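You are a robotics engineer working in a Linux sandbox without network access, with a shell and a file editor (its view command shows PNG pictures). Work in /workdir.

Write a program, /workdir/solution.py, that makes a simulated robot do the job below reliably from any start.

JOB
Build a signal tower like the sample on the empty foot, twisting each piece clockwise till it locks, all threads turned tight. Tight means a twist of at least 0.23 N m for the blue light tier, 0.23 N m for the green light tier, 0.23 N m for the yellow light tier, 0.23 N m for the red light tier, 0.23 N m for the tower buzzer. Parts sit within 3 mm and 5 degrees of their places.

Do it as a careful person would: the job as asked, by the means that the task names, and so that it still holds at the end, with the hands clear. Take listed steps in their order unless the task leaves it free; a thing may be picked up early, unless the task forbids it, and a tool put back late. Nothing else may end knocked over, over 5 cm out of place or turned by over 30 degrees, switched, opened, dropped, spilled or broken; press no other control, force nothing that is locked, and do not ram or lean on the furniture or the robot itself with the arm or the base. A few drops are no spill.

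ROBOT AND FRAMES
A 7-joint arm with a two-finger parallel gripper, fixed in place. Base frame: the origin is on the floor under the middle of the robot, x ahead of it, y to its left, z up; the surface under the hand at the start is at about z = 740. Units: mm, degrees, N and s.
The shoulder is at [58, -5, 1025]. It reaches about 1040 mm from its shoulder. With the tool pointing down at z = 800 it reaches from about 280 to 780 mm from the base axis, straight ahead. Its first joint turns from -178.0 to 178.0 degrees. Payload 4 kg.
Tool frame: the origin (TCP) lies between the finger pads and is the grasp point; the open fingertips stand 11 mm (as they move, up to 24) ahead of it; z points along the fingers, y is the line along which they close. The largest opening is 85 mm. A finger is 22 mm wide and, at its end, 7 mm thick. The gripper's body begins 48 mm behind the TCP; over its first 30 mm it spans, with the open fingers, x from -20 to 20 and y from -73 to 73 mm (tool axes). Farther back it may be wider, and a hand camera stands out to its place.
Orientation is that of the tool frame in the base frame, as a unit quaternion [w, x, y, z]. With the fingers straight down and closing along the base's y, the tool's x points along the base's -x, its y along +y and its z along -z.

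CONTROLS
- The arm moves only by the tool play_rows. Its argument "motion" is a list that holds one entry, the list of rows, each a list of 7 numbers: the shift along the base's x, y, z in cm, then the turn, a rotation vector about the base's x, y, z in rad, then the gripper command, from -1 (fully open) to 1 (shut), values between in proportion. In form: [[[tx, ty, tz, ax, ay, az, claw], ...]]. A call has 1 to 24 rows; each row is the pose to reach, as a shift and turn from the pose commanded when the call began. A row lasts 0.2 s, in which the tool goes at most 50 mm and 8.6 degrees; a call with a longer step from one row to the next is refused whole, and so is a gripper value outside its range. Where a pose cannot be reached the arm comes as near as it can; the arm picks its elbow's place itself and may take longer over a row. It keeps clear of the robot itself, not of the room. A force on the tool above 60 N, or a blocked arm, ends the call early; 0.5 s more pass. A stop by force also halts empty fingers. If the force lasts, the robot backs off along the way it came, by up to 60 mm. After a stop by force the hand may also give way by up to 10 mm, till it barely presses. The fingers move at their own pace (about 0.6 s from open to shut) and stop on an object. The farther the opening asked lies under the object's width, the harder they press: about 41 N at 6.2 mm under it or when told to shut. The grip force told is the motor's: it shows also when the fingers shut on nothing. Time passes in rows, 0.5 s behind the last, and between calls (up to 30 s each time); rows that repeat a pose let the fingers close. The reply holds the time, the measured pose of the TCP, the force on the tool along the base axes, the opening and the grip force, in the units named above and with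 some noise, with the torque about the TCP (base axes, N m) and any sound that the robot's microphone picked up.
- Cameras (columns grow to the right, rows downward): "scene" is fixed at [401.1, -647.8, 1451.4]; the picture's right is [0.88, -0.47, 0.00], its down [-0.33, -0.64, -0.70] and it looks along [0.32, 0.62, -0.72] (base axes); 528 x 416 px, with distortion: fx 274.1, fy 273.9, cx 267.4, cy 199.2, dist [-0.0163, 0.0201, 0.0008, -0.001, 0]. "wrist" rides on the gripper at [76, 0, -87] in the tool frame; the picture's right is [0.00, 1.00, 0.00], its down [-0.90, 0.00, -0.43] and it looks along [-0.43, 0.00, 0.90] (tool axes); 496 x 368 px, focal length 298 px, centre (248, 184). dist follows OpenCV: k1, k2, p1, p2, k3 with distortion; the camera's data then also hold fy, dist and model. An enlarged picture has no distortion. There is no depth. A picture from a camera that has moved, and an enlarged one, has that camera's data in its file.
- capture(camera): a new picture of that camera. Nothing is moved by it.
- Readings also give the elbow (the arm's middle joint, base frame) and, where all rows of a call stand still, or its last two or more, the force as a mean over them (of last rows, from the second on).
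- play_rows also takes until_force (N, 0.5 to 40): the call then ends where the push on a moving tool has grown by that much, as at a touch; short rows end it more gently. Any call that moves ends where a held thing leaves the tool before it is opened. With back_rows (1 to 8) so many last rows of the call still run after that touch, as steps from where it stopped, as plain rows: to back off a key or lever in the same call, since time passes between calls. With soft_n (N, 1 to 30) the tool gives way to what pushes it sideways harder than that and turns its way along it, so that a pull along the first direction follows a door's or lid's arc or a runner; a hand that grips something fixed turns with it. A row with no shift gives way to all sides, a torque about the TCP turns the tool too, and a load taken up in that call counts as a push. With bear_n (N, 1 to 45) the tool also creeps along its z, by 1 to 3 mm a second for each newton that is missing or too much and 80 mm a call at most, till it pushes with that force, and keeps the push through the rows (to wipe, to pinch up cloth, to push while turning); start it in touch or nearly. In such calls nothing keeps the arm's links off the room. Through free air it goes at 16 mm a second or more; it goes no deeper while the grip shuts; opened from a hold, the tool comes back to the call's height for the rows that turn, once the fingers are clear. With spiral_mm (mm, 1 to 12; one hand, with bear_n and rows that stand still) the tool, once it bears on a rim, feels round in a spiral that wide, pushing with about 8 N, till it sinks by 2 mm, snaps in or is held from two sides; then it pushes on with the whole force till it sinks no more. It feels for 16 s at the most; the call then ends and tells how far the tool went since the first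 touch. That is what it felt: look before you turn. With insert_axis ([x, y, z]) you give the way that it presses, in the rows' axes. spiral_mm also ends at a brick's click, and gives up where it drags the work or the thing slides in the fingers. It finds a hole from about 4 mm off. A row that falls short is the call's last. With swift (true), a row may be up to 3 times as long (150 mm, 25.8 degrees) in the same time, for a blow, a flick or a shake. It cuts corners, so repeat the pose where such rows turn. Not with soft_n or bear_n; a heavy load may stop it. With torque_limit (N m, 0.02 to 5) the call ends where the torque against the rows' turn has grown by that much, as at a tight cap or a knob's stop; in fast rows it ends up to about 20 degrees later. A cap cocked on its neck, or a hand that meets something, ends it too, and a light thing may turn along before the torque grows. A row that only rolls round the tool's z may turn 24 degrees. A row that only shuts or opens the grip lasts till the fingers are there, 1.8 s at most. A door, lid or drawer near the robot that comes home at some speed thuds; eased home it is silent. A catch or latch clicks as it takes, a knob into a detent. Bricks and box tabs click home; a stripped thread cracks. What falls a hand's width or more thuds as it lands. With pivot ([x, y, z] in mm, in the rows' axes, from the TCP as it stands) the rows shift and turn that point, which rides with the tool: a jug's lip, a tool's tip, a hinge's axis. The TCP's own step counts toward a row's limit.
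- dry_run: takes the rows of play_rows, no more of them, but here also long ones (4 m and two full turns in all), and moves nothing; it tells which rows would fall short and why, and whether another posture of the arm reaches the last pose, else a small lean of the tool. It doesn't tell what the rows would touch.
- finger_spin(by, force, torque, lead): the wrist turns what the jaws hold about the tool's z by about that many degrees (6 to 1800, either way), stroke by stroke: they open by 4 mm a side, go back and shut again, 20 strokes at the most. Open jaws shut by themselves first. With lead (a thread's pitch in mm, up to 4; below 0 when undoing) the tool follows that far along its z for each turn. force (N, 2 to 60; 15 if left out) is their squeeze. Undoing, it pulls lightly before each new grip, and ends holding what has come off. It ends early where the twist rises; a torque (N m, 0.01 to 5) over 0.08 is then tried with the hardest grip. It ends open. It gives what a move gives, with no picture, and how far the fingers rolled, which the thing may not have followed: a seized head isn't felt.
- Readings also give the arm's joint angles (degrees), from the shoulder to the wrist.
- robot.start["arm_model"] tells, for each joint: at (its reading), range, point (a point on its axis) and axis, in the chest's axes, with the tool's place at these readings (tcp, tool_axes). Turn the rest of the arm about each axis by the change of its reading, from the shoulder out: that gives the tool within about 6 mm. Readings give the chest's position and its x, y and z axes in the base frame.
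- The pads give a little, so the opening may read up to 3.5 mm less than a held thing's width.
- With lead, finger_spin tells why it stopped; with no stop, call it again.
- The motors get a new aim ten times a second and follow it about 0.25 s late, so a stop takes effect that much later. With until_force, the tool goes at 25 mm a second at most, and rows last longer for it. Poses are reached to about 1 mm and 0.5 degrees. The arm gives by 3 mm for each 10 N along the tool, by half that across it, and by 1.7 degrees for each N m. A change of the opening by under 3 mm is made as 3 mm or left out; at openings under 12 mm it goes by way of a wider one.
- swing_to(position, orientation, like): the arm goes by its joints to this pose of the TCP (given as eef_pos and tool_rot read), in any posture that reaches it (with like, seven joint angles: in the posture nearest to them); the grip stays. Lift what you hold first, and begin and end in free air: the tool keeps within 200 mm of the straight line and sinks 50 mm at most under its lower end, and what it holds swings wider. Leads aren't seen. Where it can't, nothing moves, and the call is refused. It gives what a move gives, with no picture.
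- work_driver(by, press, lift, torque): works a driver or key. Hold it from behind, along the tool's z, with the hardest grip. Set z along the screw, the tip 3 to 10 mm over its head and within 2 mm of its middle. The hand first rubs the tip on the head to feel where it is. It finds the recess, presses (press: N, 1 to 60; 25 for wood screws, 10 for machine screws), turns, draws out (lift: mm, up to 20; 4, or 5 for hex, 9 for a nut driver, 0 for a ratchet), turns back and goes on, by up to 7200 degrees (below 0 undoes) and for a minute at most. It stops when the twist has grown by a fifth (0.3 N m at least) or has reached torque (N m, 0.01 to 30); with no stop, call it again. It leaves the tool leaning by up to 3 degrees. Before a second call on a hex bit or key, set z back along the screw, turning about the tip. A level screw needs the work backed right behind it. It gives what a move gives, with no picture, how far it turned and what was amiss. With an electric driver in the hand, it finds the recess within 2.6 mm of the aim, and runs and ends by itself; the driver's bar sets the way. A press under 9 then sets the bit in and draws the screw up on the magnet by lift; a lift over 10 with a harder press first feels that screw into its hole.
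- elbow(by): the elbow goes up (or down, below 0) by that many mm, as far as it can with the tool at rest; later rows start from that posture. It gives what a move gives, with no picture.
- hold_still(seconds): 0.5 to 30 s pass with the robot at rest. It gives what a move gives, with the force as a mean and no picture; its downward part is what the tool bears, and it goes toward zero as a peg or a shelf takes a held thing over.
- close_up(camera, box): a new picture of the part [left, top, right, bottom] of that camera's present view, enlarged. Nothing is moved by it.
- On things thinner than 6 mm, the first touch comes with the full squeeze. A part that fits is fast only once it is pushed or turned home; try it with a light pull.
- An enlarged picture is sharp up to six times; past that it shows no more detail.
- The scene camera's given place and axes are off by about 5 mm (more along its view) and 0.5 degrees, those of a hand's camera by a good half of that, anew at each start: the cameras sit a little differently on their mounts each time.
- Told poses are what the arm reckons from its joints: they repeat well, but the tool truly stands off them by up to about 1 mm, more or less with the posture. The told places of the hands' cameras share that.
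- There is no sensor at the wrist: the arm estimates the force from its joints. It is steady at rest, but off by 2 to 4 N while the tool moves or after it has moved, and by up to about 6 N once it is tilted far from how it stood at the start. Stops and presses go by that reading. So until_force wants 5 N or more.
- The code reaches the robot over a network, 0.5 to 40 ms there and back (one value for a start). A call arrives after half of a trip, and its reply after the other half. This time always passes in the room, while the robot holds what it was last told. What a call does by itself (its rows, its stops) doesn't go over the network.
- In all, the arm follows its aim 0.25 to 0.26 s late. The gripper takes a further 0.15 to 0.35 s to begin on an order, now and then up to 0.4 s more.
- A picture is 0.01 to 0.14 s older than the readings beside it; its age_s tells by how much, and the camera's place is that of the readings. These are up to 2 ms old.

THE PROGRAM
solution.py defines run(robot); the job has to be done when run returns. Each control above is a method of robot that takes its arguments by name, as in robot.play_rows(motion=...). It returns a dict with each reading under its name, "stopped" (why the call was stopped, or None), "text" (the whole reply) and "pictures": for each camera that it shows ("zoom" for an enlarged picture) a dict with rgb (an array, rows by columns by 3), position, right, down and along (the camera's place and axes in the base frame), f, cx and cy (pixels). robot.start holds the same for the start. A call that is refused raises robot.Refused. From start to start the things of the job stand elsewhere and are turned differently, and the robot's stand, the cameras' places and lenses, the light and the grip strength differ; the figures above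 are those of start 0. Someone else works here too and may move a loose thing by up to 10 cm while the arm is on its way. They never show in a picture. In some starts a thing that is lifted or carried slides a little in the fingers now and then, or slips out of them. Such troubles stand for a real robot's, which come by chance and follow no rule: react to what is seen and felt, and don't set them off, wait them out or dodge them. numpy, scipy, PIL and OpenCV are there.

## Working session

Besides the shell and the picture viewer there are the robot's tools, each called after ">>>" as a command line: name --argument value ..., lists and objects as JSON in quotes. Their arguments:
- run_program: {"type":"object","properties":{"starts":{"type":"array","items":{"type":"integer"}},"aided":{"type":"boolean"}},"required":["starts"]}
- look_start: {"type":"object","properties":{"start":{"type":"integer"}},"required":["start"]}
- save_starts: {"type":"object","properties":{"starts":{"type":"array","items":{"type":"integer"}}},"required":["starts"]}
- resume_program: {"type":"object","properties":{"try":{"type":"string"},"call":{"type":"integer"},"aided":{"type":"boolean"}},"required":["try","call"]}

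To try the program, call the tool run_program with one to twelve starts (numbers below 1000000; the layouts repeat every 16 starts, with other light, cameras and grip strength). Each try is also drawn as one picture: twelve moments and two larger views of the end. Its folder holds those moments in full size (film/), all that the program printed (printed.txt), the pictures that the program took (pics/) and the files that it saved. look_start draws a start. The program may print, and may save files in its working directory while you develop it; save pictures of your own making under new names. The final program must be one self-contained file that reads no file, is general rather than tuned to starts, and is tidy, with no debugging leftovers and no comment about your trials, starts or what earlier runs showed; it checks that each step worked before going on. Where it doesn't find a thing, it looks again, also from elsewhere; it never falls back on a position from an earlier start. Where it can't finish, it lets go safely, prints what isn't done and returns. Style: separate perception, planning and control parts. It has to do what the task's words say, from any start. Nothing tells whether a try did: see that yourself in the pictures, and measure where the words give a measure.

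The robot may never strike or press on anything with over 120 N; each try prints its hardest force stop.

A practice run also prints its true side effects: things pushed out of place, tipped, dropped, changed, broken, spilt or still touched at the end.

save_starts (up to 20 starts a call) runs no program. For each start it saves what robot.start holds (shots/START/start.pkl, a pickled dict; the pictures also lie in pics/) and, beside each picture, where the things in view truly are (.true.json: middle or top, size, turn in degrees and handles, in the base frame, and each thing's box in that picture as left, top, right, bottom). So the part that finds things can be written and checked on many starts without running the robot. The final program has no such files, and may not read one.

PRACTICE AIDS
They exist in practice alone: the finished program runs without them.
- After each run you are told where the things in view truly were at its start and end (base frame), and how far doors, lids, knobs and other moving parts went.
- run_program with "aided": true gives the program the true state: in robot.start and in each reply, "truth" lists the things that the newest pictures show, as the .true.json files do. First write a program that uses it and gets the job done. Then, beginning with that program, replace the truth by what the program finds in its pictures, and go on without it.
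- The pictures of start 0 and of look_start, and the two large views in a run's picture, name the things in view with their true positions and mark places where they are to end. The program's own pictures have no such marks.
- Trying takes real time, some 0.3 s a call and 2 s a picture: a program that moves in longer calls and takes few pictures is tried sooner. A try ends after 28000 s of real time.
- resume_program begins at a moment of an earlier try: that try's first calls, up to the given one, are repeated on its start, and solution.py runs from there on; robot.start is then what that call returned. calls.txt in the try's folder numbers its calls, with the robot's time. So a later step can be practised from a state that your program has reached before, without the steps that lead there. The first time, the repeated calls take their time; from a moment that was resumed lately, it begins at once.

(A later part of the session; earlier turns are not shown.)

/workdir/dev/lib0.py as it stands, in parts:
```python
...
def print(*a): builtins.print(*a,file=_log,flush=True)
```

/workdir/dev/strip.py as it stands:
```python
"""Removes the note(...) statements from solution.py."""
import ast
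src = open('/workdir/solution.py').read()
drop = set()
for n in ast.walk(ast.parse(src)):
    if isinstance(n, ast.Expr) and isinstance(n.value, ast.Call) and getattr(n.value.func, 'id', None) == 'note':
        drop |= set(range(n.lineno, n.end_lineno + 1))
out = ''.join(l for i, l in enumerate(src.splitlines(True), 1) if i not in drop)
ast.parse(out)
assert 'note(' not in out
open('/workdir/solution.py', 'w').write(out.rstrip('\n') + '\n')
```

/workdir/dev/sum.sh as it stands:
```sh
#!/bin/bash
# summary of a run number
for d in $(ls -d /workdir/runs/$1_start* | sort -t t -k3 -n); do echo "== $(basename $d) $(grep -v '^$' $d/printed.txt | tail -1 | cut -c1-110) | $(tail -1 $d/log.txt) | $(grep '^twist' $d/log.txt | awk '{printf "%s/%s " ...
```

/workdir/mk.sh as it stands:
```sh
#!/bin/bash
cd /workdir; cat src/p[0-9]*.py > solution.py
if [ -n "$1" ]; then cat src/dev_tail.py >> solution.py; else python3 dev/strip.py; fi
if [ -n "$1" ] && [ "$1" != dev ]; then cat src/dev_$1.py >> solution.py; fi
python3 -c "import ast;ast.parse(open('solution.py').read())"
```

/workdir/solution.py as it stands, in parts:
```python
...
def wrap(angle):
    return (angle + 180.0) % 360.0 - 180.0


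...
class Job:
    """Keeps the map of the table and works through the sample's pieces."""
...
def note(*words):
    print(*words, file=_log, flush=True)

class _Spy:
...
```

```bash
cd /workdir && ./mk.sh && cmp solution.py runs/034_start47124/solution.py && echo "clean build restored"; dev/sum.sh 035; for s in 3007 3009; do echo "=== $s"; grep -vE "truth" runs/035_start$s/log.txt | cut -c1-260 | tail -n 70; done
```

```text
clean build restored
== 035_start3007 The tower is built and tight: blue, green, yellow, red, buzzer | grip force 21.7 calls 274 | 100.0/0.64 105.25/0.5 106.75/0.7 96.25/0.66 93.25/0.62 
== 035_start3009 The tower is built and tight: blue, green, yellow, red, buzzer | grip force 25.4 calls 315 | 91.0/0.68 91.0/0.51 91.75/0.71 91.75/0.67 96.25/0.72 
not there None
   !! 167 play_rows [216.9, -724.3, 927.5] 0.0 stopped in row 9: the held thing left the tool; the commanded pose is now the measu
      truth 167 red (293, -760, 765, -60, 90)
TROUBLE red stopped in row 9: the held thing left the tool; the commanded pose is now the measured one
      truth 168 red (334, -832, 765, 120, 90)
      truth 169 red (344, -849, 765, 120, 90)
      truth 187 red (347, -849, 765, 120, 91)
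put down red [ 369.  -484.5  765.3] [0.2 1.  0. ] 60 36
      truth 188 red (360, -502, 821, 168, 91)
      truth 189 red (361, -502, 765, 168, 91)
      truth 190 red (364, -503, 765, 168, 90)
put down red [ 363.8 -505.9  784.3] [0. 0. 1.] -115 60
      truth 199 red (373, -505, 792, 52, 143)
      truth 200 red (340, -524, 810, -54, 96)
      truth 201 red (338, -522, 809, -59, 94)
      truth 202 red (339, -522, 765, -58, 90)
      truth 203 red (341, -526, 765, -57, 90)
not there None
put down red [ 342.4 -500.5  765.3] [-1.   0.2  0. ] 45 0
      truth 217 red (364, -506, 825, -104, 90)
      truth 218 red (364, -506, 765, -104, 90)
      truth 219 red (367, -494, 765, -104, 91)
replan [ 344.6 -488.8  765.3] [-1.   0.2  0. ]
put down red [ 363.8 -505.9  784.3] [0. 0. 1.] -115 60
== 035_start47119 The tower is built and tight: blue, green, yellow, red, buzzer | grip force 42.3 calls 222 | 92.5/1.01 91.75/0.84 91.0/1.07 92.5/0.87 91.75/1.23 
== 035_start47122 The tower is built and tight: blue, green, yellow, red, buzzer | grip force 40.6 calls 229 | 91.0/0.75 92.5/0.75 92.5/0.76 91.75/0.69 92.5/0.66 
not there None
=== 3007
lump [641.1 -82.8 765. ] foot (array([644.2, -81.9, 790. ]), array([0., 0., 1.]))
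lump [873.1 -54.8 765. ] green (array([872.2, -55.3, 784. ]), array([0., 0., 1.]))
lump [ 715.1 -288.8  765. ] blue (array([ 715.7, -287.8,  784. ]), array([0., 0., 1.]))
lump [779.1  83.2 765. ] red (array([776.6,  80.9, 784. ]), array([0., 0., 1.]))
lump [501.1 -76.8 765. ] None None
lump [484.7 188.7 765. ] buzzer (array([484.4, 191.7, 769. ]), array([0., 0., 1.]))
lump [ 964.7 -119.3  765. ] None None
lump [960.7 -13.3 765. ] None None
lump [ 624.9 -332.1  765. ] other (array([ 624.2, -331. ,  784. ]), array([0., 0., 1.]))
lump [ 878.9 -296.1  765. ] None None
lump [494.  -65.5 765. ] yellow (array([494.2, -67.6, 784. ]), array([0., 0., 1.]))
lump [ 188.  -467.5  765. ] None None
{'green': [872.0, -55.0, 784.0], 'blue': [716.0, -288.0, 784.0], 'red': [777.0, 81.0, 784.0], 'buzzer': [484.0, 192.0, 769.0], 'other': [624.0, -331.0, 784.0], 'yellow': [494.0, -68.0, 784.0]} [array([ 964.7, -119.3,  765. ]), array([960.7, -13.3, 765. ]), arr
mount [-1.6 -1.5  2.6] [ 0.3 -0.1 -0. ] [648.4 -80.5 790.1]
grip blue [ 715.7 -287.8  769.1] [0. 0. 1.] 0 6 20.0
held blue [ 719.  -286.7  782.7] [ 1.1 -0.1] local [  1.1   0.1 -13.6]
held blue [648.6 -80.6 860.4] [-0.1 -0.4] local [  1.6   0.3 -13.8]
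held blue [648.4 -80.  840.3] [ 0.1 -0. ] local [  1.5   0.  -14. ]
held blue [648.8 -80.3 829. ] [0.6 0.3] local [  1.7   0.3 -13.7]
   steps 100.0 [0.21, 0.23, 0.17, 0.16, 0.2, 0.09, 0.1, 0.23, 0.24, 0.33, 0.36, 0.32, 0.33, 0.37, 0.41, 0.42, 0.44, 0.53, 0.43, 0.55, 0.72]
   steady [0.92, 0.86, 0.93]
held blue [648.6 -80.8 827.5] [ 2.3 -0.2] local [  2.2  -0.1 -14. ]
   steady [0.26, 0.26, 0.27]
twist blue 100.0 0.64
placed blue True (array([0., 0., 0.]), array([-0.1, -0.1]))
grip green [872.2 -55.3 769.1] [0. 0. 1.] 0 18 13.0
held green [877.3 -53.9 783. ] [-0.6  0.3] local [  3.9   0.3 -12.8]
held green [647.9 -81.3 897.5] [-0.2 -0.3] local [  3.3   0.4 -12.8]
held green [648.3 -80.  878.3] [-0.1  0. ] local [  3.5   0.1 -12.6]
held green [649.  -80.2 867.3] [-1.5 -0.5] local [  3.4   0.1 -12.6]
   steps 105.25 [0.3, 0.42, 0.32, 0.42, 0.28, 0.24, 0.39, 0.24, 0.4, 0.38, 0.37, 0.44, 0.48, 0.49, 0.42, 0.42, 0.43, 0.37, 0.37, 0.27, 0.25, 0.49, 0.45, 0.46, 0.47, 0.59, 0.58, 0.57]
   steady [0.78, 0.8, 0.73]
held green [648.5 -80.8 865.7] [-3.7  2.9] local [  3.7   0.3 -13. ]
   steady [0.28, 0.27, 0.27]
twist green 105.25 0.5
placed green True (array([-0.2,  0. ,  0.3]), array([-0.2,  0. ]))
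grip yellow [494.2 -67.6 769.1] [0. 0. 1.] 0 0 27.0
held yellow [498.2 -67.4 782.6] [ 0.7 -0.2] local [ -0.7   0.7 -13.8]
held yellow [647.3 -80.2 936.8] [-0.1 -0.1] local [ -0.7   0.4 -14.1]
held yellow [648.8 -80.6 916.3] [-0.3 -0.1] local [ -0.3   0.5 -14.2]
held yellow [648.5 -80.5 905.2] [0.5 0.6] local [ -0.5   0.2 -13.8]
   steps 106.75 [0.06, 0.16, 0.31, 0.18, 0.12, 0.11, 0.04, 0.26, 0.38, 0.39, 0.41, 0.26, 0.25, 0.36, 0.34, 0.41, 0.22, 0.31, 0.31, 0.26, 0.19, 0.14, 0.08, 0.22, 0.23, 0.2, 0.2, 0.25, 0.51, 0.56]
   steady [0.86, 0.85, 0.83]
held yellow [647.9 -80.3 903.4] [ 0.6 -1. ] local [ -1.4   0.3 -13.9]
   steady [0.15, 0.15, 0.15]
twist yellow 106.75 0.7
placed yellow True (array([ 0.2, -0.2,  0.1]), array([-0.2,  0.1]))
grip red [776.6  80.9 769.1] [0. 0. 1.] 0 6 50.0
held red [781.6  82.6 782.9] [0.4 0.1] local [  1.8  -0.1 -14.3]
held red [648.3 -81.  974.8] [ 0.4 -0. ] local [  1.2   0.1 -14.2]
held red [648.2 -80.8 954.8] [-0.1  0.2] local [  1.5   0.4 -14.2]
held red [648.7 -80.3 943.9] [0.4 0.6] local [  2.    0.4 -14.6]
   steps 96.25 [0.45, 0.3, 0.3, 0.22, 0.5, 0.41, 0.43, 0.32, 0.31, 0.33, 0.4, 0.47, 0.47, 0.33, 0.62, 0.75]
   steady [0.9, 0.85, 0.86]
held red [648.4 -80.2 941.8] [ 1.1 -0.1] local [  1.5   0.3 -14.4]
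   steady [0.21, 0.21, 0.21]
twist red 96.25 0.66
placed red True (array([0.1, 0.1, 0.2]), array([-0.2, -0. ]))
grip buzzer [484.4 191.7 769.1] [0. 0. 1.] 0 0 50.0
held buzzer [487.6 195.4 768.1] [0.3 0. ] local [0.6 0.3 0.6]
held buzzer [649.4 -80.2 997.9] [-0.2 -0. ] local [0.6 0.3 0.6]
held buzzer [648.2 -80.2 977.9] [-0.1  0. ] local [0.5 0.2 0.7]
held buzzer [648.6 -80.5 966.9] [0.1 0.2] local [0.6 0.2 0.6]
   steps 93.25 [0.19, 0.14, 0.35, 0.23, 0.2, 0.16, 0.17, 0.16, 0.45, 0.39, 0.49, 0.57]
   steady [0.82, 0.81, 0.81]
held buzzer [648.  -80.6 965.2] [-0.  -0.3] local [0.6 0.4 0.4]
   steady [0.19, 0.19, 0.19]
twist buzzer 93.25 0.62
placed buzzer True (array([-0.1,  0. ,  0.1]), array([0. , 0.1]))
grip force 21.7 calls 274
=== 3009
   steps 91.0 [0.25, 0.28, 0.2, 0.24, 0.26, 0.44, 0.42, 0.32, 0.63]
   steady [0.55, 0.58, 0.55]
held green [ 220.2 -597.6  865.4] [-0.2 -1.1] local [ -0.4  -0.6 -13.2]
   steady [0.05, 0.05, 0.05]
twist green 91.0 0.51
placed green True (array([-0.1, -0.1,  0.3]), array([0.3, 0.4]))
grip yellow [ 322.2 -639.2  769.3] [0. 0. 1.] 45 0 17.0
held yellow [ 322.1 -639.3  783.3] [ 0.7 -0.1] local [ -0.4  -0.6 -13.4]
held yellow [ 219.7 -598.   935.6] [-0.2 -0.1] local [ -0.6  -0.3 -13.2]
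held yellow [ 219.2 -598.   916.8] [-0.2  0.2] local [ -0.8  -0.2 -12.8]
   touch 3.8
held yellow [ 219.2 -597.6  905.5] [ 0.8 -0. ] local [ -0.5  -0.3 -13.1]
   steps 91.75 [0.36, 0.41, 0.31, 0.31, 0.28, 0.33, 0.27, 0.28, 0.4, 0.88]
   steady [0.84, 0.83, 0.83]
held yellow [ 220.5 -597.6  903.5] [-0.2 -1. ] local [ -0.4  -0.5 -13. ]
   steady [0.12, 0.12, 0.12]
twist yellow 91.75 0.71
placed yellow True (array([0.3, 0.2, 0.1]), array([0.2, 0.4]))
grip red [ 219.5 -745.8  769.3] [0. 0. 1.] -16 12 21.0
held red [ 221.9 -746.   783.3] [0.8 1. ] local [  3.   -0.5 -13.2]
   !! 167 play_rows [216.9, -724.3, 927.5] 0.0 stopped in row 9: the held thing left the tool; the commanded pose is now the measured one ['heard: thud', 'stopped in row 9: the held thing left the tool; the commanded pose is now the measured one']
TROUBLE red stopped in row 9: the held thing left the tool; the commanded pose is now the measured one
lump [ 484.6 -541.5  765.3] None None
lump [-160.1 -921.7  765.3] None None
lump [ 333.9 -833.7  765.3] red (array([ 361.4, -837.9,  765.3]), array([0.9, 0.5, 0. ]))
lump [ -88.1 -917.7  765.3] None None
lump [ -42.1 -917.7  765.3] None None
lump [  17.9 -837.7  765.3] None None
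lump [ 293.9 -913.7  765.3] None None
grip red [ 344.8 -847.1  769.3] [0.9 0.5 0. ] 13 36 -1.0
put down red [ 369.  -484.5  765.3] [0.2 1.  0. ] 60 36
   touch 10.2
grip red [ 364.5 -503.   769.3] [0.2 1.  0. ] 122 -30 43.0
put down red [ 363.8 -505.9  784.3] [0. 0. 1.] -115 60
   touch 20.7
grip red [ 363.8 -505.9  769.3] [0. 0. 1.] 0 0 37.0
not there None
lump [ 340.9 -525.8  765.3] red (array([ 323.2, -537. ,  765.3]), array([-0.9, -0.5,  0. ]))
grip red [ 339.4 -527.   769.3] [-0.9 -0.5  0. ] 94 0 45.0
put down red [ 342.4 -500.5  765.3] [-1.   0.2  0. ] 45 0
   touch 6.1
grip red [ 360.9 -505.1  769.3] [-1.   0.2  0. ] -122 -30 34.0
replan [ 344.6 -488.8  765.3] [-1.   0.2  0. ]
grip red [ 363.1 -493.2  769.3] [-1.   0.2  0. ] -122 -30 38.0
put down red [ 363.8 -505.9  784.3] [0. 0. 1.] -115 60
   touch 8.7
grip red [ 363.8 -505.9  769.3] [0. 0. 1.] 0 0 37.0
held red [ 361.9 -507.7  783.1] [ 0.6 -0.9] local [ -0.4   0.2 -14.5]
held red [ 219.9 -597.7  974.6] [-0.4  0. ] local [ -0.6  -0.3 -14.3]
held red [ 219.9 -597.8  954.9] [-0.1 -0.2] local [ -0.5  -0.  -14.4]
held red [ 219.2 -597.9  943.6] [ 0.9 -0.5] local [ -0.7   0.1 -14.3]
   steps 91.75 [0.21, 0.19, 0.26, 0.17, 0.22, 0.19, 0.19, 0.23, 0.38, 0.6]
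   steady [0.73, 0.73, 0.72]
held red [ 220.2 -598.1  942. ] [ 0.  -0.5] local [ -0.4  -0.1 -14.5]
   steady [0.06, 0.06, 0.06]
twist red 91.75 0.67
placed red True (array([-0.2,  0.2,  0.2]), array([0.1, 0.3]))
grip buzzer [ 502.1 -532.5  769.3] [0. 0. 1.] 0 0 50.0
held buzzer [ 503.1 -531.9  768.4] [0.3 0. ] local [-0.5 -0.   1.1]
held buzzer [ 219.6 -597.9  997.9] [ 0.3 -0.1] local [-0.5  0.1  1.2]
held buzzer [ 219.7 -598.   977.9] [-0.3  0. ] local [-0.3  0.1  1.2]
   touch 4.4
held buzzer [ 219.8 -598.   967.5] [-0.   0.1] local [-0.  -0.1  0.8]
   steps 96.25 [0.36, 0.35, 0.32, 0.3, 0.21, 0.25, 0.16, 0.16, 0.17, 0.45, 0.51, 0.45, 0.5, 0.55, 0.63, 0.74]
   steady [0.85, 0.84, 0.85]
held buzzer [ 220.1 -598.   965.1] [-0.  -0.2] local [ 0.5 -0.2  1.1]
   steady [0.13, 0.13, 0.13]
twist buzzer 96.25 0.72
placed buzzer True (array([ 0.1, -0.6,  0.6]), array([0. , 0.3]))
grip force 25.4 calls 315
```

```bash
cd /workdir && python - <<'E'
import glob,itertools,re
for d in sorted(glob.glob('runs/03[234]_start*')):
    calls=[l.split()[-1] for l in open(d+'/calls.txt')]
    groups=[(k,len(list(g))) for k,g in itertools.groupby(calls)]
    tw=[]
    for i,(k,n) in enumerate(groups):
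        if k=='hold_still' and groups[i+1][0]=='close_up':
            tw.append(groups[i-1][1]-1)
    print(d.split('start')[1], len(tw), tw)
E
```

```text
2001 6 [8, 30, 28, 1, 10, 11]
2002 5 [10, 16, 11, 10, 12]
2003 5 [9, 9, 9, 10, 9]
2004 6 [9, 3, 10, 10, 11, 10]
2005 5 [9, 10, 10, 9, 10]
2006 5 [9, 9, 10, 10, 10]
2007 5 [11, 10, 10, 11, 11]
2008 5 [10, 30, 10, 9, 10]
2009 5 [12, 10, 31, 10, 9]
2010 5 [9, 10, 10, 13, 20]
2011 5 [10, 11, 9, 10, 10]
2012 5 [10, 9, 9, 10, 10]
3005 5 [10, 16, 9, 10, 19]
3006 5 [8, 11, 9, 11, 10]
3007 7 [40, 14, 30, 49, 9, 12, 11]
3008 5 [11, 10, 9, 10, 11]
3009 6 [13, 40, 10, 9, 10, 10]
3010 5 [30, 9, 11, 9, 10]
3011 5 [10, 9, 10, 10, 11]
3012 5 [9, 11, 9, 9, 9]
3013 5 [10, 10, 10, 9, 16]
3014 5 [9, 23, 10, 9, 9]
3015 5 [10, 9, 9, 11, 10]
3016 5 [10, 10, 11, 11, 9]
47113 5 [10, 9, 10, 11, 10]
47114 5 [9, 11, 22, 9, 17]
47115 5 [9, 9, 9, 9, 11]
47116 5 [22, 9, 10, 10, 10]
47117 5 [9, 14, 10, 10, 13]
47118 5 [10, 8, 9, 10, 10]
47119 6 [28, 5, 4, 10, 10, 9]
47120 5 [9, 10, 9, 9, 12]
47121 5 [11, 9, 9, 9, 10]
47122 6 [40, 46, 9, 10, 12, 10]
47123 5 [9, 10, 10, 8, 11]
47124 5 [10, 9, 9, 10, 11]
```

```bash
cd /workdir && grep -h "grip force" runs/0{2[5-9],3[0-9]}_start*/log.txt -H | sed 's#runs/##; s#/log.txt:grip force##' | sort -k2 -n | awk '!s[substr($1,5)]++' | head -24; python - <<'E'
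import json,glob
f=sorted(glob.glob('/workdir/shots/*/pics/*.true.json'))[0]
print(open(f).read()[:700])
E
grep -n "note(" src/p4*.py src/p5*.py | cut -c1-170
```

```text
028_start200 0.1 calls 33
028_start203 0.1 calls 34
028_start206 0.1 calls 38
028_start207 0.1 calls 29
029_start213 0.1 calls 36
029_start214 0.1 calls 35
029_start215 0.1 calls 32
029_start216 0.1 calls 30
029_start218 0.1 calls 36
029_start222 0.1 calls 36
029_start223 0.1 calls 28
028_start1011 0.2 calls 46
028_start201 0.2 calls 39
028_start204 0.2 calls 52
028_start205 0.2 calls 28
028_start208 0.2 calls 39
028_start209 0.2 calls 36
028_start210 0.2 calls 38
028_start211 0.2 calls 38
029_start212 0.2 calls 33
029_start217 0.2 calls 43
029_start219 0.2 calls 36
029_start220 0.2 calls 39
029_start221 0.2 calls 28
{"time_s": 0.0, "things": [{"name": "blue light tier", "centre": [566.0, -130.0, 762.0], "size": [50.0, 50.0, 44.0], "yaw": 157.0, "tilt": 0, "foot_top_z": [740.0, 784.0], "box": [230, 223, 247, 243]}, {"name": "green light tier", "centre": [608.0, 119.0, 762.0], "size": [50.0, 50.0, 44.0], "yaw": 22.0, "tilt": 0, "foot_top_z": [740.0, 784.0], "box": [215, 174, 230, 190]}, {"name": "yellow light tier", "centre": [666.0, -373.0, 762.0], "size": [50.0, 50.0, 44.0], "yaw": 163.0, "tilt": 0, "foot_top_z": [740.0, 784.0], "box": [298, 270, 318, 294]}, {"name": "red light tier", "centre": [716.0, 66.0, 762.0], "size": [50.0, 50.0, 44.0], "yaw": 69.0, "tilt": 0, "foot_top_z": [740.0, 784.0], "box":
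src/p4_control.py:73:            note("   touch", np.linalg.norm(goal.pos - self.pose.pos).round(1))
src/p4_control.py:95:        note("   steady", readings)
src/p4_control.py:117:        note("   steps", angle, np.round(torques, 2).tolist())
src/p5_job.py:60:        note("unwind", self.arm.joints)
src/p5_job.py:85:            note("lump", lump, name, mark and (*mark,))
src/p5_job.py:114:        note("hint", hint)
src/p5_job.py:143:        note("mount", self.eyes.mount[:3], np.degrees(self.eyes.mount[3:]), self.neck)
src/p5_job.py:177:        note("held", self.in_hand, mark.centre, np.degrees(mark.normal[:2]), "local", self.held.centre)
src/p5_job.py:207:            note("not there", mark)
src/p5_job.py:217:            note("replan", *mark)
src/p5_job.py:237:            note("blocked", nearly)
src/p5_job.py:251:            note("grip", name, grip.pos, self.loose[name].normal, round(self.planner.roll(grip)),
src/p5_job.py:278:            note("put down", self.in_hand, *mark, round(self.planner.roll(pose)),
src/p5_job.py:326:            note("not on", mark.centre - top)
src/p5_job.py:342:        note("twist", name, angle, round(torque, 2))
src/p5_job.py:358:        note("placed", name, tight, mark and (mark.centre - self.seat(name), np.degrees(mark.normal[:2])))
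src/p5_job.py:377:                note("TROUBLE", name, trouble)
src/p5_job.py:383:        note({k: v.centre.round().tolist() for k, v in self.loose.items()}, self.strays, self.sample, self.order)
```

```bash
cd /workdir && grep "grip force" runs/0*_start*/log.txt -H | sed 's#runs/[0-9]*_start##; s#/log.txt:grip force##' | awk '$2>10' | sort -k2 -n | awk '!s[$1]++ {printf "%s:%s ",$1,$2}' ; echo
cat > src/dev_yaw.py <<'E'


_call = _Spy.__getattr__
_yaws = {}
def _watch(s, k):
    v = _call(s, k)
    if k in ("start", "Refused"): return v
    def call(**kw):
        o = v(**kw)
        for t in o.get("truth") or []:
            _yaws[t["name"].split()[0] if "tier" in t["name"] else "buzzer"] = (t["yaw"], t["centre"][2])
        return o
    return call
_Spy.__getattr__ = _watch
_tighten = Job.tighten
def _logged(self, name, mark, sweep):
    before = dict(_yaws)
    torque = _tighten(self, name, mark, sweep)
    self.robot_.close_up(camera="scene", box=[0, 0, 400, 300])
    self.robot_.capture(camera="scene")
    note("YAW", name, sweep, round(torque, 2), {k: round(wrap(before[k][0] - _yaws[k][0]), 1) for k in self.built + [name]},
         before[name][1], _yaws[name][1])
    return torque
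Job.tighten = _logged
_init = Job.__init__
def _init2(self, robot):
    _init(self, robot); self.robot_ = robot
Job.__init__ = _init2
E
sed -i '/close_up(camera="scene", box=\[0, 0, 400, 300\])/d' src/dev_yaw.py
./mk.sh yaw && tail -30 solution.py
```

```text
61:20.7 60:21.5 21:21.6 3007:21.7 23:21.9 59:22.5 19:23.2 216:23.5 43:23.6 1004:24.3 39:24.4 41:24.7 11:25.1 1:25.4 3009:25.4 17:25.5 42:26.6 220:27.3 26:27.3 58:27.3 48:27.4 14:27.5 24:27.5 227:28.4 228:28.6 229:28.8 1011:29.2 9:29.3 4:29.5 15:29.7 206:29.8 36:30.4 53:30.5 33:30.8 47:31.3 46:31.4 29:32.4 5:32.4 57:33.5 10:33.6 231:33.7 62:33.8 13:34.4 44:34.4 230:35.4 54:35.4 18:35.5 51:35.6 217:36.2 224:36.4 38:36.4 55:36.5 20:37.1 35:37.3 3:38.2 50:38.4 34:38.5 37:39.8 210:40.4 47122:40.6 40:40.7 0:40.8 27:41.5 49:42.2 47119:42.3 30:42.4 25:43.4 45:43.4 2:43.5 22:43.8 52:44.1 31:44.3 204:44.4 56:44.5 215:44.7 207:44.9 225:45.1 12:45.4 28:45.4 
    except Exception:
        note(traceback.format_exc()); print(traceback.format_exc()[-300:])
    note("grip force", spy.grip, "calls", spy.n)


_call = _Spy.__getattr__
_yaws = {}
def _watch(s, k):
    v = _call(s, k)
    if k in ("start", "Refused"): return v
    def call(**kw):
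        o = v(**kw)
        for t in o.get("truth") or []:
            _yaws[t["name"].split()[0] if "tier" in t["name"] else "buzzer"] = (t["yaw"], t["centre"][2])
        return o
    return call
_Spy.__getattr__ = _watch
_tighten = Job.tighten
def _logged(self, name, mark, sweep):
    before = dict(_yaws)
    torque = _tighten(self, name, mark, sweep)
    self.robot_.capture(camera="scene")
    note("YAW", name, sweep, round(torque, 2), {k: round(wrap(before[k][0] - _yaws[k][0]), 1) for k in self.built + [name]},
         before[name][1], _yaws[name][1])
    return torque
Job.tighten = _logged
_init = Job.__init__
def _init2(self, robot):
    _init(self, robot); self.robot_ = robot
Job.__init__ = _init2
```

>>> run_program --starts '[61,60,21,3007,23,59,19,216,43,1004,47122,2001]' --aided true

```text
start 61: the program ran to its end; ended at 398 s after 366 calls; force stops 0; side effects: none; picture: runs/036_start61/film.png
truly, at the start (base frame, mm): blue light tier middle [610.0, -234.0, 762.0], turned -180.0 degrees; green light tier middle [789.0, 57.0, 762.0], turned -79.0 degrees; yellow light tier middle [872.0, -93.0, 762.0], turned -39.0 degrees; red light tier middle [639.0, 61.0, 762.0], turned -174.0 degrees; tower buzzer middle [571.0, -108.0, 754.0], turned 62.0 degrees
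truly, at the end (base frame, mm): blue light tier middle [698.0, -80.0, 806.0], turned 160.0 degrees; green light tier middle [698.0, -80.0, 844.0], turned -126.0 degrees; yellow light tier middle [698.0, -80.0, 883.0], turned -44.0 degrees; red light tier middle [698.0, -80.0, 921.0], turned 135.0 degrees; tower buzzer middle [698.0, -80.0, 951.0], turned 32.0 degrees
The tower is built and tight: blue, green, yellow, red, buzzer

start 60: the program ran to its end; ended at 295 s after 260 calls; force stops 0; side effects: none; picture: runs/036_start60/film.png
truly, at the start (base frame, mm): blue light tier middle [445.0, -138.0, 762.0], turned 114.0 degrees; green light tier middle [694.0, 137.0, 762.0], turned -118.0 degrees; yellow light tier middle [750.0, -303.0, 762.0], turned -102.0 degrees; red light tier middle [786.0, 5.0, 762.0], turned 83.0 degrees; tower buzzer middle [476.0, 81.0, 754.0], turned -40.0 degrees; white light tier middle [628.0, -280.0, 762.0], turned -90.0 degrees
truly, at the end (base frame, mm): blue light tier middle [648.0, -30.0, 806.0], turned 92.0 degrees; green light tier middle [648.0, -30.0, 844.0], turned -168.0 degrees; yellow light tier middle [648.0, -30.0, 883.0], turned -116.0 degrees; red light tier middle [648.0, -30.0, 921.0], turned 44.0 degrees; tower buzzer middle [648.0, -30.0, 951.0], turned -90.0 degrees; white light tier middle [628.0, -280.0, 762.0], turned -90.0 degrees
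The tower is built and tight: blue, green, yellow, red, buzzer

start 21: the program ran to its end; ended at 292 s after 254 calls; force stops 0; side effects: none; picture: runs/036_start21/film.png
truly, at the start (base frame, mm): blue light tier middle [684.0, -74.0, 762.0], turned -153.0 degrees; green light tier middle [772.0, 100.0, 762.0], turned 2.0 degrees; yellow light tier middle [487.0, 11.0, 762.0], turned -96.0 degrees; red light tier middle [597.0, 208.0, 762.0], turned -41.0 degrees; tower buzzer middle [570.0, 331.0, 754.0], turned 15.0 degrees; white light tier middle [628.0, -180.0, 762.0], turned -90.0 degrees
truly, at the end (base frame, mm): blue light tier middle [648.0, 70.0, 806.0], turned -170.0 degrees; green light tier middle [648.0, 70.0, 844.0], turned -35.0 degrees; yellow light tier middle [648.0, 70.0, 883.0], turned -126.0 degrees; red light tier middle [648.0, 70.0, 921.0], turned -45.0 degrees; tower buzzer middle [648.0, 70.0, 951.0], turned -45.0 degrees; white light tier middle [628.0, -180.0, 762.0], turned -90.0 degrees
The tower is built and tight: blue, green, yellow, red, buzzer

start 3007: the program ran to its end; ended at 370 s after 332 calls; force stops 0; side effects: none; picture: runs/036_start3007/film.png
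truly, at the start (base frame, mm): blue light tier middle [719.0, -286.0, 762.0], turned 48.0 degrees; green light tier middle [877.0, -54.0, 762.0], turned -49.0 degrees; yellow light tier middle [498.0, -67.0, 762.0], turned -13.0 degrees; red light tier middle [781.0, 83.0, 762.0], turned -118.0 degrees; tower buzzer middle [487.0, 195.0, 754.0], turned 109.0 degrees; white light tier middle [628.0, -330.0, 762.0], turned -90.0 degrees
truly, at the end (base frame, mm): blue light tier middle [648.0, -80.0, 806.0], turned 30.0 degrees; green light tier middle [648.0, -80.0, 844.0], turned -58.0 degrees; yellow light tier middle [648.0, -80.0, 883.0], turned -46.0 degrees; red light tier middle [648.0, -80.0, 921.0], turned -167.0 degrees; tower buzzer middle [648.0, -80.0, 951.0], turned 42.0 degrees
The tower is built and tight: blue, green, yellow, red, buzzer

start 23: the program ran to its end; ended at 269 s after 229 calls; force stops 0; side effects: none; picture: runs/036_start23/film.png
truly, at the start (base frame, mm): blue light tier middle [77.0, -479.0, 762.0], turned -64.0 degrees; green light tier middle [322.0, -682.0, 762.0], turned 34.0 degrees; yellow light tier middle [8.0, -583.0, 762.0], turned -1.0 degrees; red light tier middle [128.0, -753.0, 762.0], turned 149.0 degrees; tower buzzer middle [442.0, -592.0, 754.0], turned 96.0 degrees
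truly, at the end (base frame, mm): blue light tier middle [120.0, -598.0, 806.0], turned -96.0 degrees; green light tier middle [120.0, -598.0, 844.0], turned -17.0 degrees; yellow light tier middle [120.0, -598.0, 883.0], turned 65.0 degrees; red light tier middle [120.0, -598.0, 921.0], turned 162.0 degrees; tower buzzer middle [120.0, -598.0, 951.0], turned 33.0 degrees; white light tier middle [-130.0, -578.0, 762.0], turned 180.0 degrees
The tower is built and tight: blue, green, yellow, red, buzzer

start 59: the program ran to its end; ended at 380 s after 313 calls; force stops 0; side effects: none; picture: runs/036_start59/film.png
truly, at the start (base frame, mm): blue light tier middle [847.0, -90.0, 762.0], turned -114.0 degrees; green light tier middle [754.0, 121.0, 762.0], turned 107.0 degrees; yellow light tier middle [572.0, 39.0, 762.0], turned 19.0 degrees; red light tier middle [614.0, -274.0, 762.0], turned 25.0 degrees; tower buzzer middle [730.0, -49.0, 754.0], turned -175.0 degrees
truly, at the end (base frame, mm): blue light tier middle [648.0, -130.0, 806.0], turned -128.0 degrees; green light tier middle [648.0, -130.0, 844.0], turned 52.0 degrees; yellow light tier middle [648.0, -130.0, 883.0], turned -34.0 degrees; red light tier middle [648.0, -130.0, 921.0], turned 34.0 degrees; tower buzzer middle [648.0, -130.0, 951.0], turned 142.0 degrees
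Setback with the blue piece: stopped in row 7: the held thing left the tool; the commanded pose is now the measured one.
Setback with the green piece: stopped in row 4: the held thing left the tool; the commanded pose is now the measured one.
Setback with the buzzer piece: stopped in row 5: the held thing left the tool; the commanded pose is now the measured one.
The tower is built and tight: blue, green, yellow, red, buzzer

start 19: the program ran to its end; ended at 276 s after 242 calls; force stops 0; side effects: none; picture: runs/036_start19/film.png
truly, at the start (base frame, mm): blue light tier middle [690.0, -56.0, 762.0], turned 83.0 degrees; green light tier middle [511.0, -31.0, 762.0], turned 146.0 degrees; yellow light tier middle [584.0, 210.0, 762.0], turned -165.0 degrees; red light tier middle [773.0, -88.0, 762.0], turned 73.0 degrees; tower buzzer middle [776.0, 77.0, 754.0], turned 50.0 degrees
truly, at the end (base frame, mm): blue light tier middle [648.0, 70.0, 806.0], turned 105.0 degrees; green light tier middle [648.0, 70.0, 844.0], turned 120.0 degrees; yellow light tier middle [648.0, 70.0, 883.0], turned 143.0 degrees; red light tier middle [648.0, 70.0, 921.0], turned 36.0 degrees; tower buzzer middle [648.0, 70.0, 951.0], turned 16.0 degrees; white light tier middle [628.0, -180.0, 762.0], turned -90.0 degrees
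The tower is built and tight: blue, green, yellow, red, buzzer

start 216: the program ran to its end; ended at 349 s after 314 calls; force stops 0; side effects: none; picture: runs/036_start216/film.png
truly, at the start (base frame, mm): blue light tier middle [664.0, -137.0, 762.0], turned -91.0 degrees; green light tier middle [631.0, 228.0, 762.0], turned 40.0 degrees; yellow light tier middle [576.0, -130.0, 762.0], turned 17.0 degrees; red light tier middle [736.0, -188.0, 762.0], turned -178.0 degrees; tower buzzer middle [788.0, 180.0, 754.0], turned -19.0 degrees
truly, at the end (base frame, mm): blue light tier middle [648.0, -30.0, 806.0], turned -81.0 degrees; green light tier middle [648.0, -30.0, 844.0], turned -20.0 degrees; yellow light tier middle [648.0, -30.0, 883.0], turned 99.0 degrees; red light tier middle [648.0, -30.0, 921.0], turned 159.0 degrees; tower buzzer middle [648.0, -30.0, 951.0], turned -71.0 degrees; white light tier middle [628.0, -280.0, 762.0], turned -90.0 degrees
The tower is built and tight: blue, green, yellow, red, buzzer

start 43: the program ran to its end; ended at 287 s after 251 calls; force stops 0; side effects: none; picture: runs/036_start43/film.png
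truly, at the start (base frame, mm): blue light tier middle [847.0, -90.0, 762.0], turned -114.0 degrees; green light tier middle [754.0, 121.0, 762.0], turned 107.0 degrees; yellow light tier middle [572.0, 39.0, 762.0], turned 19.0 degrees; red light tier middle [614.0, -274.0, 762.0], turned 25.0 degrees; tower buzzer middle [730.0, -49.0, 754.0], turned -175.0 degrees; white light tier middle [628.0, -380.0, 762.0], turned -90.0 degrees
truly, at the end (base frame, mm): blue light tier middle [648.0, -130.0, 806.0], turned -155.0 degrees; green light tier middle [648.0, -130.0, 844.0], turned 51.0 degrees; yellow light tier middle [648.0, -130.0, 883.0], turned -33.0 degrees; red light tier middle [648.0, -130.0, 921.0], turned 32.0 degrees; tower buzzer middle [648.0, -130.0, 951.0], turned 97.0 degrees
The tower is built and tight: blue, green, yellow, red, buzzer

start 1004: the program ran to its end; ended at 332 s after 267 calls; force stops 0; side effects: none; picture: runs/036_start1004/film.png
truly, at the start (base frame, mm): blue light tier middle [445.0, -138.0, 762.0], turned 114.0 degrees; green light tier middle [694.0, 137.0, 762.0], turned -118.0 degrees; yellow light tier middle [750.0, -303.0, 762.0], turned -102.0 degrees; red light tier middle [786.0, 5.0, 762.0], turned 83.0 degrees; tower buzzer middle [476.0, 81.0, 754.0], turned -40.0 degrees
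truly, at the end (base frame, mm): blue light tier middle [648.0, -30.0, 806.0], turned 95.0 degrees; green light tier middle [648.0, -30.0, 844.0], turned -168.0 degrees; yellow light tier middle [648.0, -30.0, 883.0], turned 153.0 degrees; red light tier middle [648.0, -30.0, 921.0], turned 42.0 degrees; tower buzzer middle [648.0, -30.0, 951.0], turned -93.0 degrees; white light tier middle [628.0, -280.0, 762.0], turned -90.0 degrees
Setback with the yellow piece: stopped in row 5: the held thing left the tool; the commanded pose is now the measured one.
The tower is built and tight: blue, green, yellow, red, buzzer

start 47122: the program ran to its end; ended at 269 s after 226 calls; force stops 0; side effects: none; picture: runs/036_start47122/film.png
truly, at the start (base frame, mm): blue light tier middle [437.0, 5.0, 762.0], turned -180.0 degrees; green light tier middle [745.0, -15.0, 762.0], turned -12.0 degrees; yellow light tier middle [616.0, -87.0, 762.0], turned -119.0 degrees; red light tier middle [540.0, 112.0, 762.0], turned 63.0 degrees; tower buzzer middle [632.0, 344.0, 754.0], turned -122.0 degrees
truly, at the end (base frame, mm): blue light tier middle [648.0, 70.0, 806.0], turned 152.0 degrees; green light tier middle [648.0, 70.0, 844.0], turned 6.0 degrees; yellow light tier middle [648.0, 70.0, 883.0], turned -108.0 degrees; red light tier middle [648.0, 70.0, 921.0], turned -113.0 degrees; tower buzzer middle [648.0, 70.0, 951.0], turned 179.0 degrees; white light tier middle [628.0, -180.0, 762.0], turned -90.0 degrees
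The tower is built and tight: blue, green, yellow, red, buzzer

start 2001: the program ran to its end; ended at 370 s after 355 calls; force stops 0; side effects: none; picture: runs/036_start2001/film.png
truly, at the start (base frame, mm): blue light tier middle [65.0, -631.0, 762.0], turned 92.0 degrees; green light tier middle [168.0, -494.0, 762.0], turned 114.0 degrees; yellow light tier middle [323.0, -639.0, 762.0], turned -140.0 degrees; red light tier middle [222.0, -746.0, 762.0], turned 145.0 degrees; tower buzzer middle [503.0, -532.0, 754.0], turned -157.0 degrees; white light tier middle [-30.0, -578.0, 762.0], turned 180.0 degrees
truly, at the end (base frame, mm): blue light tier middle [220.0, -598.0, 806.0], turned 57.0 degrees; green light tier middle [220.0, -598.0, 844.0], turned 67.0 degrees; yellow light tier middle [220.0, -598.0, 883.0], turned 132.0 degrees; red light tier middle [220.0, -598.0, 921.0], turned 112.0 degrees; tower buzzer middle [220.0, -598.0, 951.0], turned 147.0 degrees; white light tier middle [-30.0, -578.0, 762.0], turned 180.0 degrees
The tower is built and tight: blue, green, yellow, red, buzzer
```

```bash
cd /workdir && ./mk.sh && for d in runs/036_start*; do echo "== $d $(tail -1 $d/log.txt)"; grep -E "^YAW|^twist|TROUBLE" $d/log.txt | paste -sd' ' | sed 's/twist/\ntwist/g' | sed -E "s/YAW [a-z]+//; s/'//g" | grep -v '^$' | cut -c1-170; done
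```

```text
== runs/036_start1004 grip force 24.4 calls 267
twist blue 90.25 0.86  85.0 0.86 {blue: 90.0} 808.0 806.0 
twist green 91.0 0.56  85.0 0.56 {blue: 0.0, green: 90.0} 846.0 844.0 TROUBLE yellow stopped in row 5: the held thing left the tool; the commanded pose is now the measure
twist yellow 91.0 0.72  85.0 0.72 {blue: 0.0, green: 0.0, yellow: 90.0} 885.0 883.0 
twist red 91.75 0.57  85.0 0.57 {blue: 0.0, green: 0.0, yellow: 0.0, red: 90.0} 923.0 921.0 
twist buzzer 91.0 0.88  85.0 0.88 {blue: 0.0, green: 0.0, yellow: 0.0, red: 0.0, buzzer: 90.0} 953.0 951.0
== runs/036_start19 grip force 23.6 calls 242
twist blue 105.25 0.67  85.0 0.67 {blue: 90.0} 808.0 806.0 
twist green 92.5 0.79  85.0 0.79 {blue: 0.0, green: 91.0} 846.0 844.0 
twist yellow 91.75 0.71  85.0 0.71 {blue: 0.0, green: 0.0, yellow: 90.0} 885.0 883.0 
twist red 91.75 0.65  85.0 0.65 {blue: 0.0, green: 0.0, yellow: 0.0, red: 90.0} 923.0 921.0 
twist buzzer 91.0 0.62  85.0 0.62 {blue: 0.0, green: 0.0, yellow: 0.0, red: 0.0, buzzer: 90.0} 953.0 951.0
== runs/036_start2001 grip force 22.4 calls 355
twist blue 95.5 0.73  85.0 0.73 {blue: 90.0} 808.0 806.0 
twist green 109.0 0.75  85.0 0.75 {blue: 0.0, green: 90.0} 846.0 845.0 
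twist yellow 105.25 0.31  85.0 0.31 {blue: 0.0, green: 0.0, yellow: 90.0} 885.0 883.0 
twist yellow 20.25 0.68  1.5 0.68 {blue: 0.0, green: 0.0, yellow: 0.0} 883.0 883.0 
twist red 107.5 0.66  85.0 0.66 {blue: 0.0, green: 0.0, yellow: 0.0, red: 90.0} 923.0 921.0 
twist buzzer 96.25 0.84  85.0 0.84 {blue: 0.0, green: 0.0, yellow: 0.0, red: 0.0, buzzer: 90.0} 953.0 951.0
== runs/036_start21 grip force 21.5 calls 254
twist blue 90.25 0.82  85.0 0.82 {blue: 90.0} 808.0 806.0 
twist green 91.0 0.49  85.0 0.49 {blue: 0.0, green: 90.0} 846.0 844.0 
twist yellow 91.0 0.76  85.0 0.76 {blue: 0.0, green: 0.0, yellow: 90.0} 885.0 883.0 
twist red 98.5 0.7  85.0 0.7 {blue: 0.0, green: 0.0, yellow: 0.0, red: 90.0} 923.0 921.0 
twist buzzer 91.0 0.49  85.0 0.49 {blue: 0.0, green: 0.0, yellow: 0.0, red: 0.0, buzzer: 90.0} 953.0 951.0
== runs/036_start216 grip force 23.5 calls 314
twist blue 102.25 0.79  85.0 0.79 {blue: 90.0} 808.0 806.0 
twist green 91.75 0.53  85.0 0.53 {blue: 0.0, green: 90.0} 846.0 844.0 
twist yellow 91.0 0.57  85.0 0.57 {blue: 0.0, green: 0.0, yellow: 90.0} 885.0 883.0 
twist red 106.0 0.42  85.0 0.42 {blue: 0.0, green: 0.0, yellow: 0.0, red: 91.0} 923.0 921.0 
twist red 18.75 0.61  1.5 0.61 {blue: 0.0, green: 0.0, yellow: 0.0, red: 0.0} 921.0 921.0 
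twist buzzer 91.0 0.86  85.0 0.86 {blue: 0.0, green: 0.0, yellow: 0.0, red: 0.0, buzzer: 90.0} 953.0 951.0
== runs/036_start23 grip force 22.4 calls 229
twist blue 91.0 0.62  85.0 0.62 {blue: 90.0} 808.0 806.0 
twist green 91.0 0.81  85.0 0.81 {blue: 0.0, green: 90.0} 846.0 844.0 
twist yellow 91.75 0.66  85.0 0.66 {blue: 0.0, green: 0.0, yellow: 90.0} 885.0 883.0 
twist red 91.75 0.59  85.0 0.59 {blue: 0.0, green: 0.0, yellow: 0.0, red: 90.0} 923.0 921.0 
twist buzzer 91.75 0.74  85.0 0.74 {blue: 0.0, green: 0.0, yellow: 0.0, red: 0.0, buzzer: 90.0} 953.0 951.0
== runs/036_start3007 grip force 21.4 calls 332
twist blue 112.75 0.41  85.0 0.41 {blue: 90.0} 808.0 806.0 
twist blue 21.75 0.33  1.5 0.33 {blue: 0.0} 806.0 806.0 
twist green 98.5 0.42  85.0 0.42 {blue: 0.0, green: 90.0} 846.0 844.0 
twist green 8.25 0.78  1.5 0.78 {blue: 0.0, green: 0.0} 844.0 844.0 
twist yellow 91.0 0.67  85.0 0.67 {blue: 0.0, green: 0.0, yellow: 90.0} 885.0 883.0 
twist red 91.75 0.54  85.0 0.54 {blue: 0.0, green: 0.0, yellow: 0.0, red: 90.0} 923.0 921.0 
twist buzzer 91.0 0.64  85.0 0.64 {blue: 0.0, green: 0.0, yellow: 0.0, red: 0.0, buzzer: 90.0} 953.0 951.0
== runs/036_start43 grip force 23.4 calls 251
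twist blue 114.25 0.51  85.0 0.51 {blue: 90.0} 808.0 806.0 
twist green 93.25 0.6  85.0 0.6 {blue: 0.0, green: 90.0} 846.0 844.0 
twist yellow 91.75 0.82  85.0 0.82 {blue: 0.0, green: 0.0, yellow: 90.0} 885.0 883.0 
twist red 91.75 0.7  85.0 0.7 {blue: 0.0, green: 0.0, yellow: 0.0, red: 90.0} 923.0 921.0 
twist buzzer 91.75 0.58  85.0 0.58 {blue: 0.0, green: 0.0, yellow: 0.0, red: 0.0, buzzer: 90.0} 953.0 951.0
== runs/036_start47122 grip force 40.6 calls 226
twist blue 91.75 0.9  85.0 0.9 {blue: 90.0} 808.0 806.0 
twist green 91.75 0.8  85.0 0.8 {blue: 0.0, green: 90.0} 846.0 844.0 
twist yellow 92.5 0.77  85.0 0.77 {blue: 0.0, green: 0.0, yellow: 90.0} 885.0 883.0 
twist red 91.75 0.62  85.0 0.62 {blue: 0.0, green: 0.0, yellow: 0.0, red: 90.0} 923.0 921.0 
twist buzzer 91.0 0.72  85.0 0.72 {blue: 0.0, green: 0.0, yellow: 0.0, red: 0.0, buzzer: 90.0} 953.0 951.0
== runs/036_start59 grip force 22.9 calls 313
TROUBLE blue stopped in row 7: the held thing left the tool; the commanded pose is now the measured one 
twist blue 92.5 0.68  85.0 0.68 {blue: 90.0} 808.0 806.0 TROUBLE green stopped in row 4: the held thing left the tool; the commanded pose is now the measured one 
twist green 92.5 0.64  85.0 0.64 {blue: 0.0, green: 90.0} 846.0 844.0 
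twist yellow 91.0 0.74  85.0 0.74 {blue: 0.0, green: 0.0, yellow: 90.0} 885.0 883.0 
twist red 91.0 0.83  85.0 0.83 {blue: 0.0, green: 0.0, yellow: 0.0, red: 90.0} 923.0 921.0 TROUBLE buzzer stopped in row 5: the held thing left the tool; the commanded po
twist buzzer 92.5 0.61  85.0 0.61 {blue: 0.0, green: 0.0, yellow: 0.0, red: 0.0, buzzer: 90.0} 953.0 951.0
== runs/036_start60 grip force 21.9 calls 260
twist blue 91.0 0.55  85.0 0.55 {blue: 90.0} 808.0 806.0 
twist green 111.25 0.53  85.0 0.53 {blue: 0.0, green: 90.0} 846.0 844.0 
twist yellow 91.75 0.78  85.0 0.78 {blue: 0.0, green: 0.0, yellow: 91.0} 885.0 883.0 
twist red 91.75 0.92  85.0 0.92 {blue: 0.0, green: 0.0, yellow: 0.0, red: 90.0} 923.0 921.0 
twist buzzer 91.75 0.86  85.0 0.86 {blue: 0.0, green: 0.0, yellow: 0.0, red: 0.0, buzzer: 90.0} 953.0 951.0
== runs/036_start61 grip force 20.5 calls 366
twist blue 111.25 0.49  85.0 0.49 {blue: 89.0} 808.0 806.0 
twist green 96.25 0.54  85.0 0.54 {blue: 1.0, green: 91.0} 847.0 844.0 
twist yellow 114.25 0.38  85.0 0.38 {blue: 0.0, green: 0.0, yellow: 90.0} 885.0 883.0 
twist yellow 17.25 0.65  1.5 0.65 {blue: 0.0, green: 0.0, yellow: 0.0} 883.0 883.0 
twist red 105.25 0.55  85.0 0.55 {blue: 0.0, green: 0.0, yellow: 0.0, red: 90.0} 923.0 921.0 
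twist buzzer 98.5 0.75  85.0 0.75 {blue: 0.0, green: 0.0, yellow: 0.0, red: 0.0, buzzer: 90.0} 953.0 951.0
```

```bash
cd /workdir && cmp solution.py runs/034_start47124/solution.py && echo "identical to the 36-try version" && grep -cE "note\(|truth|open\(" solution.py; python -m pyflakes solution.py 2>&1 | head
```

```text
identical to the 36-try version
0
python3.13: No module named pyflakes
```

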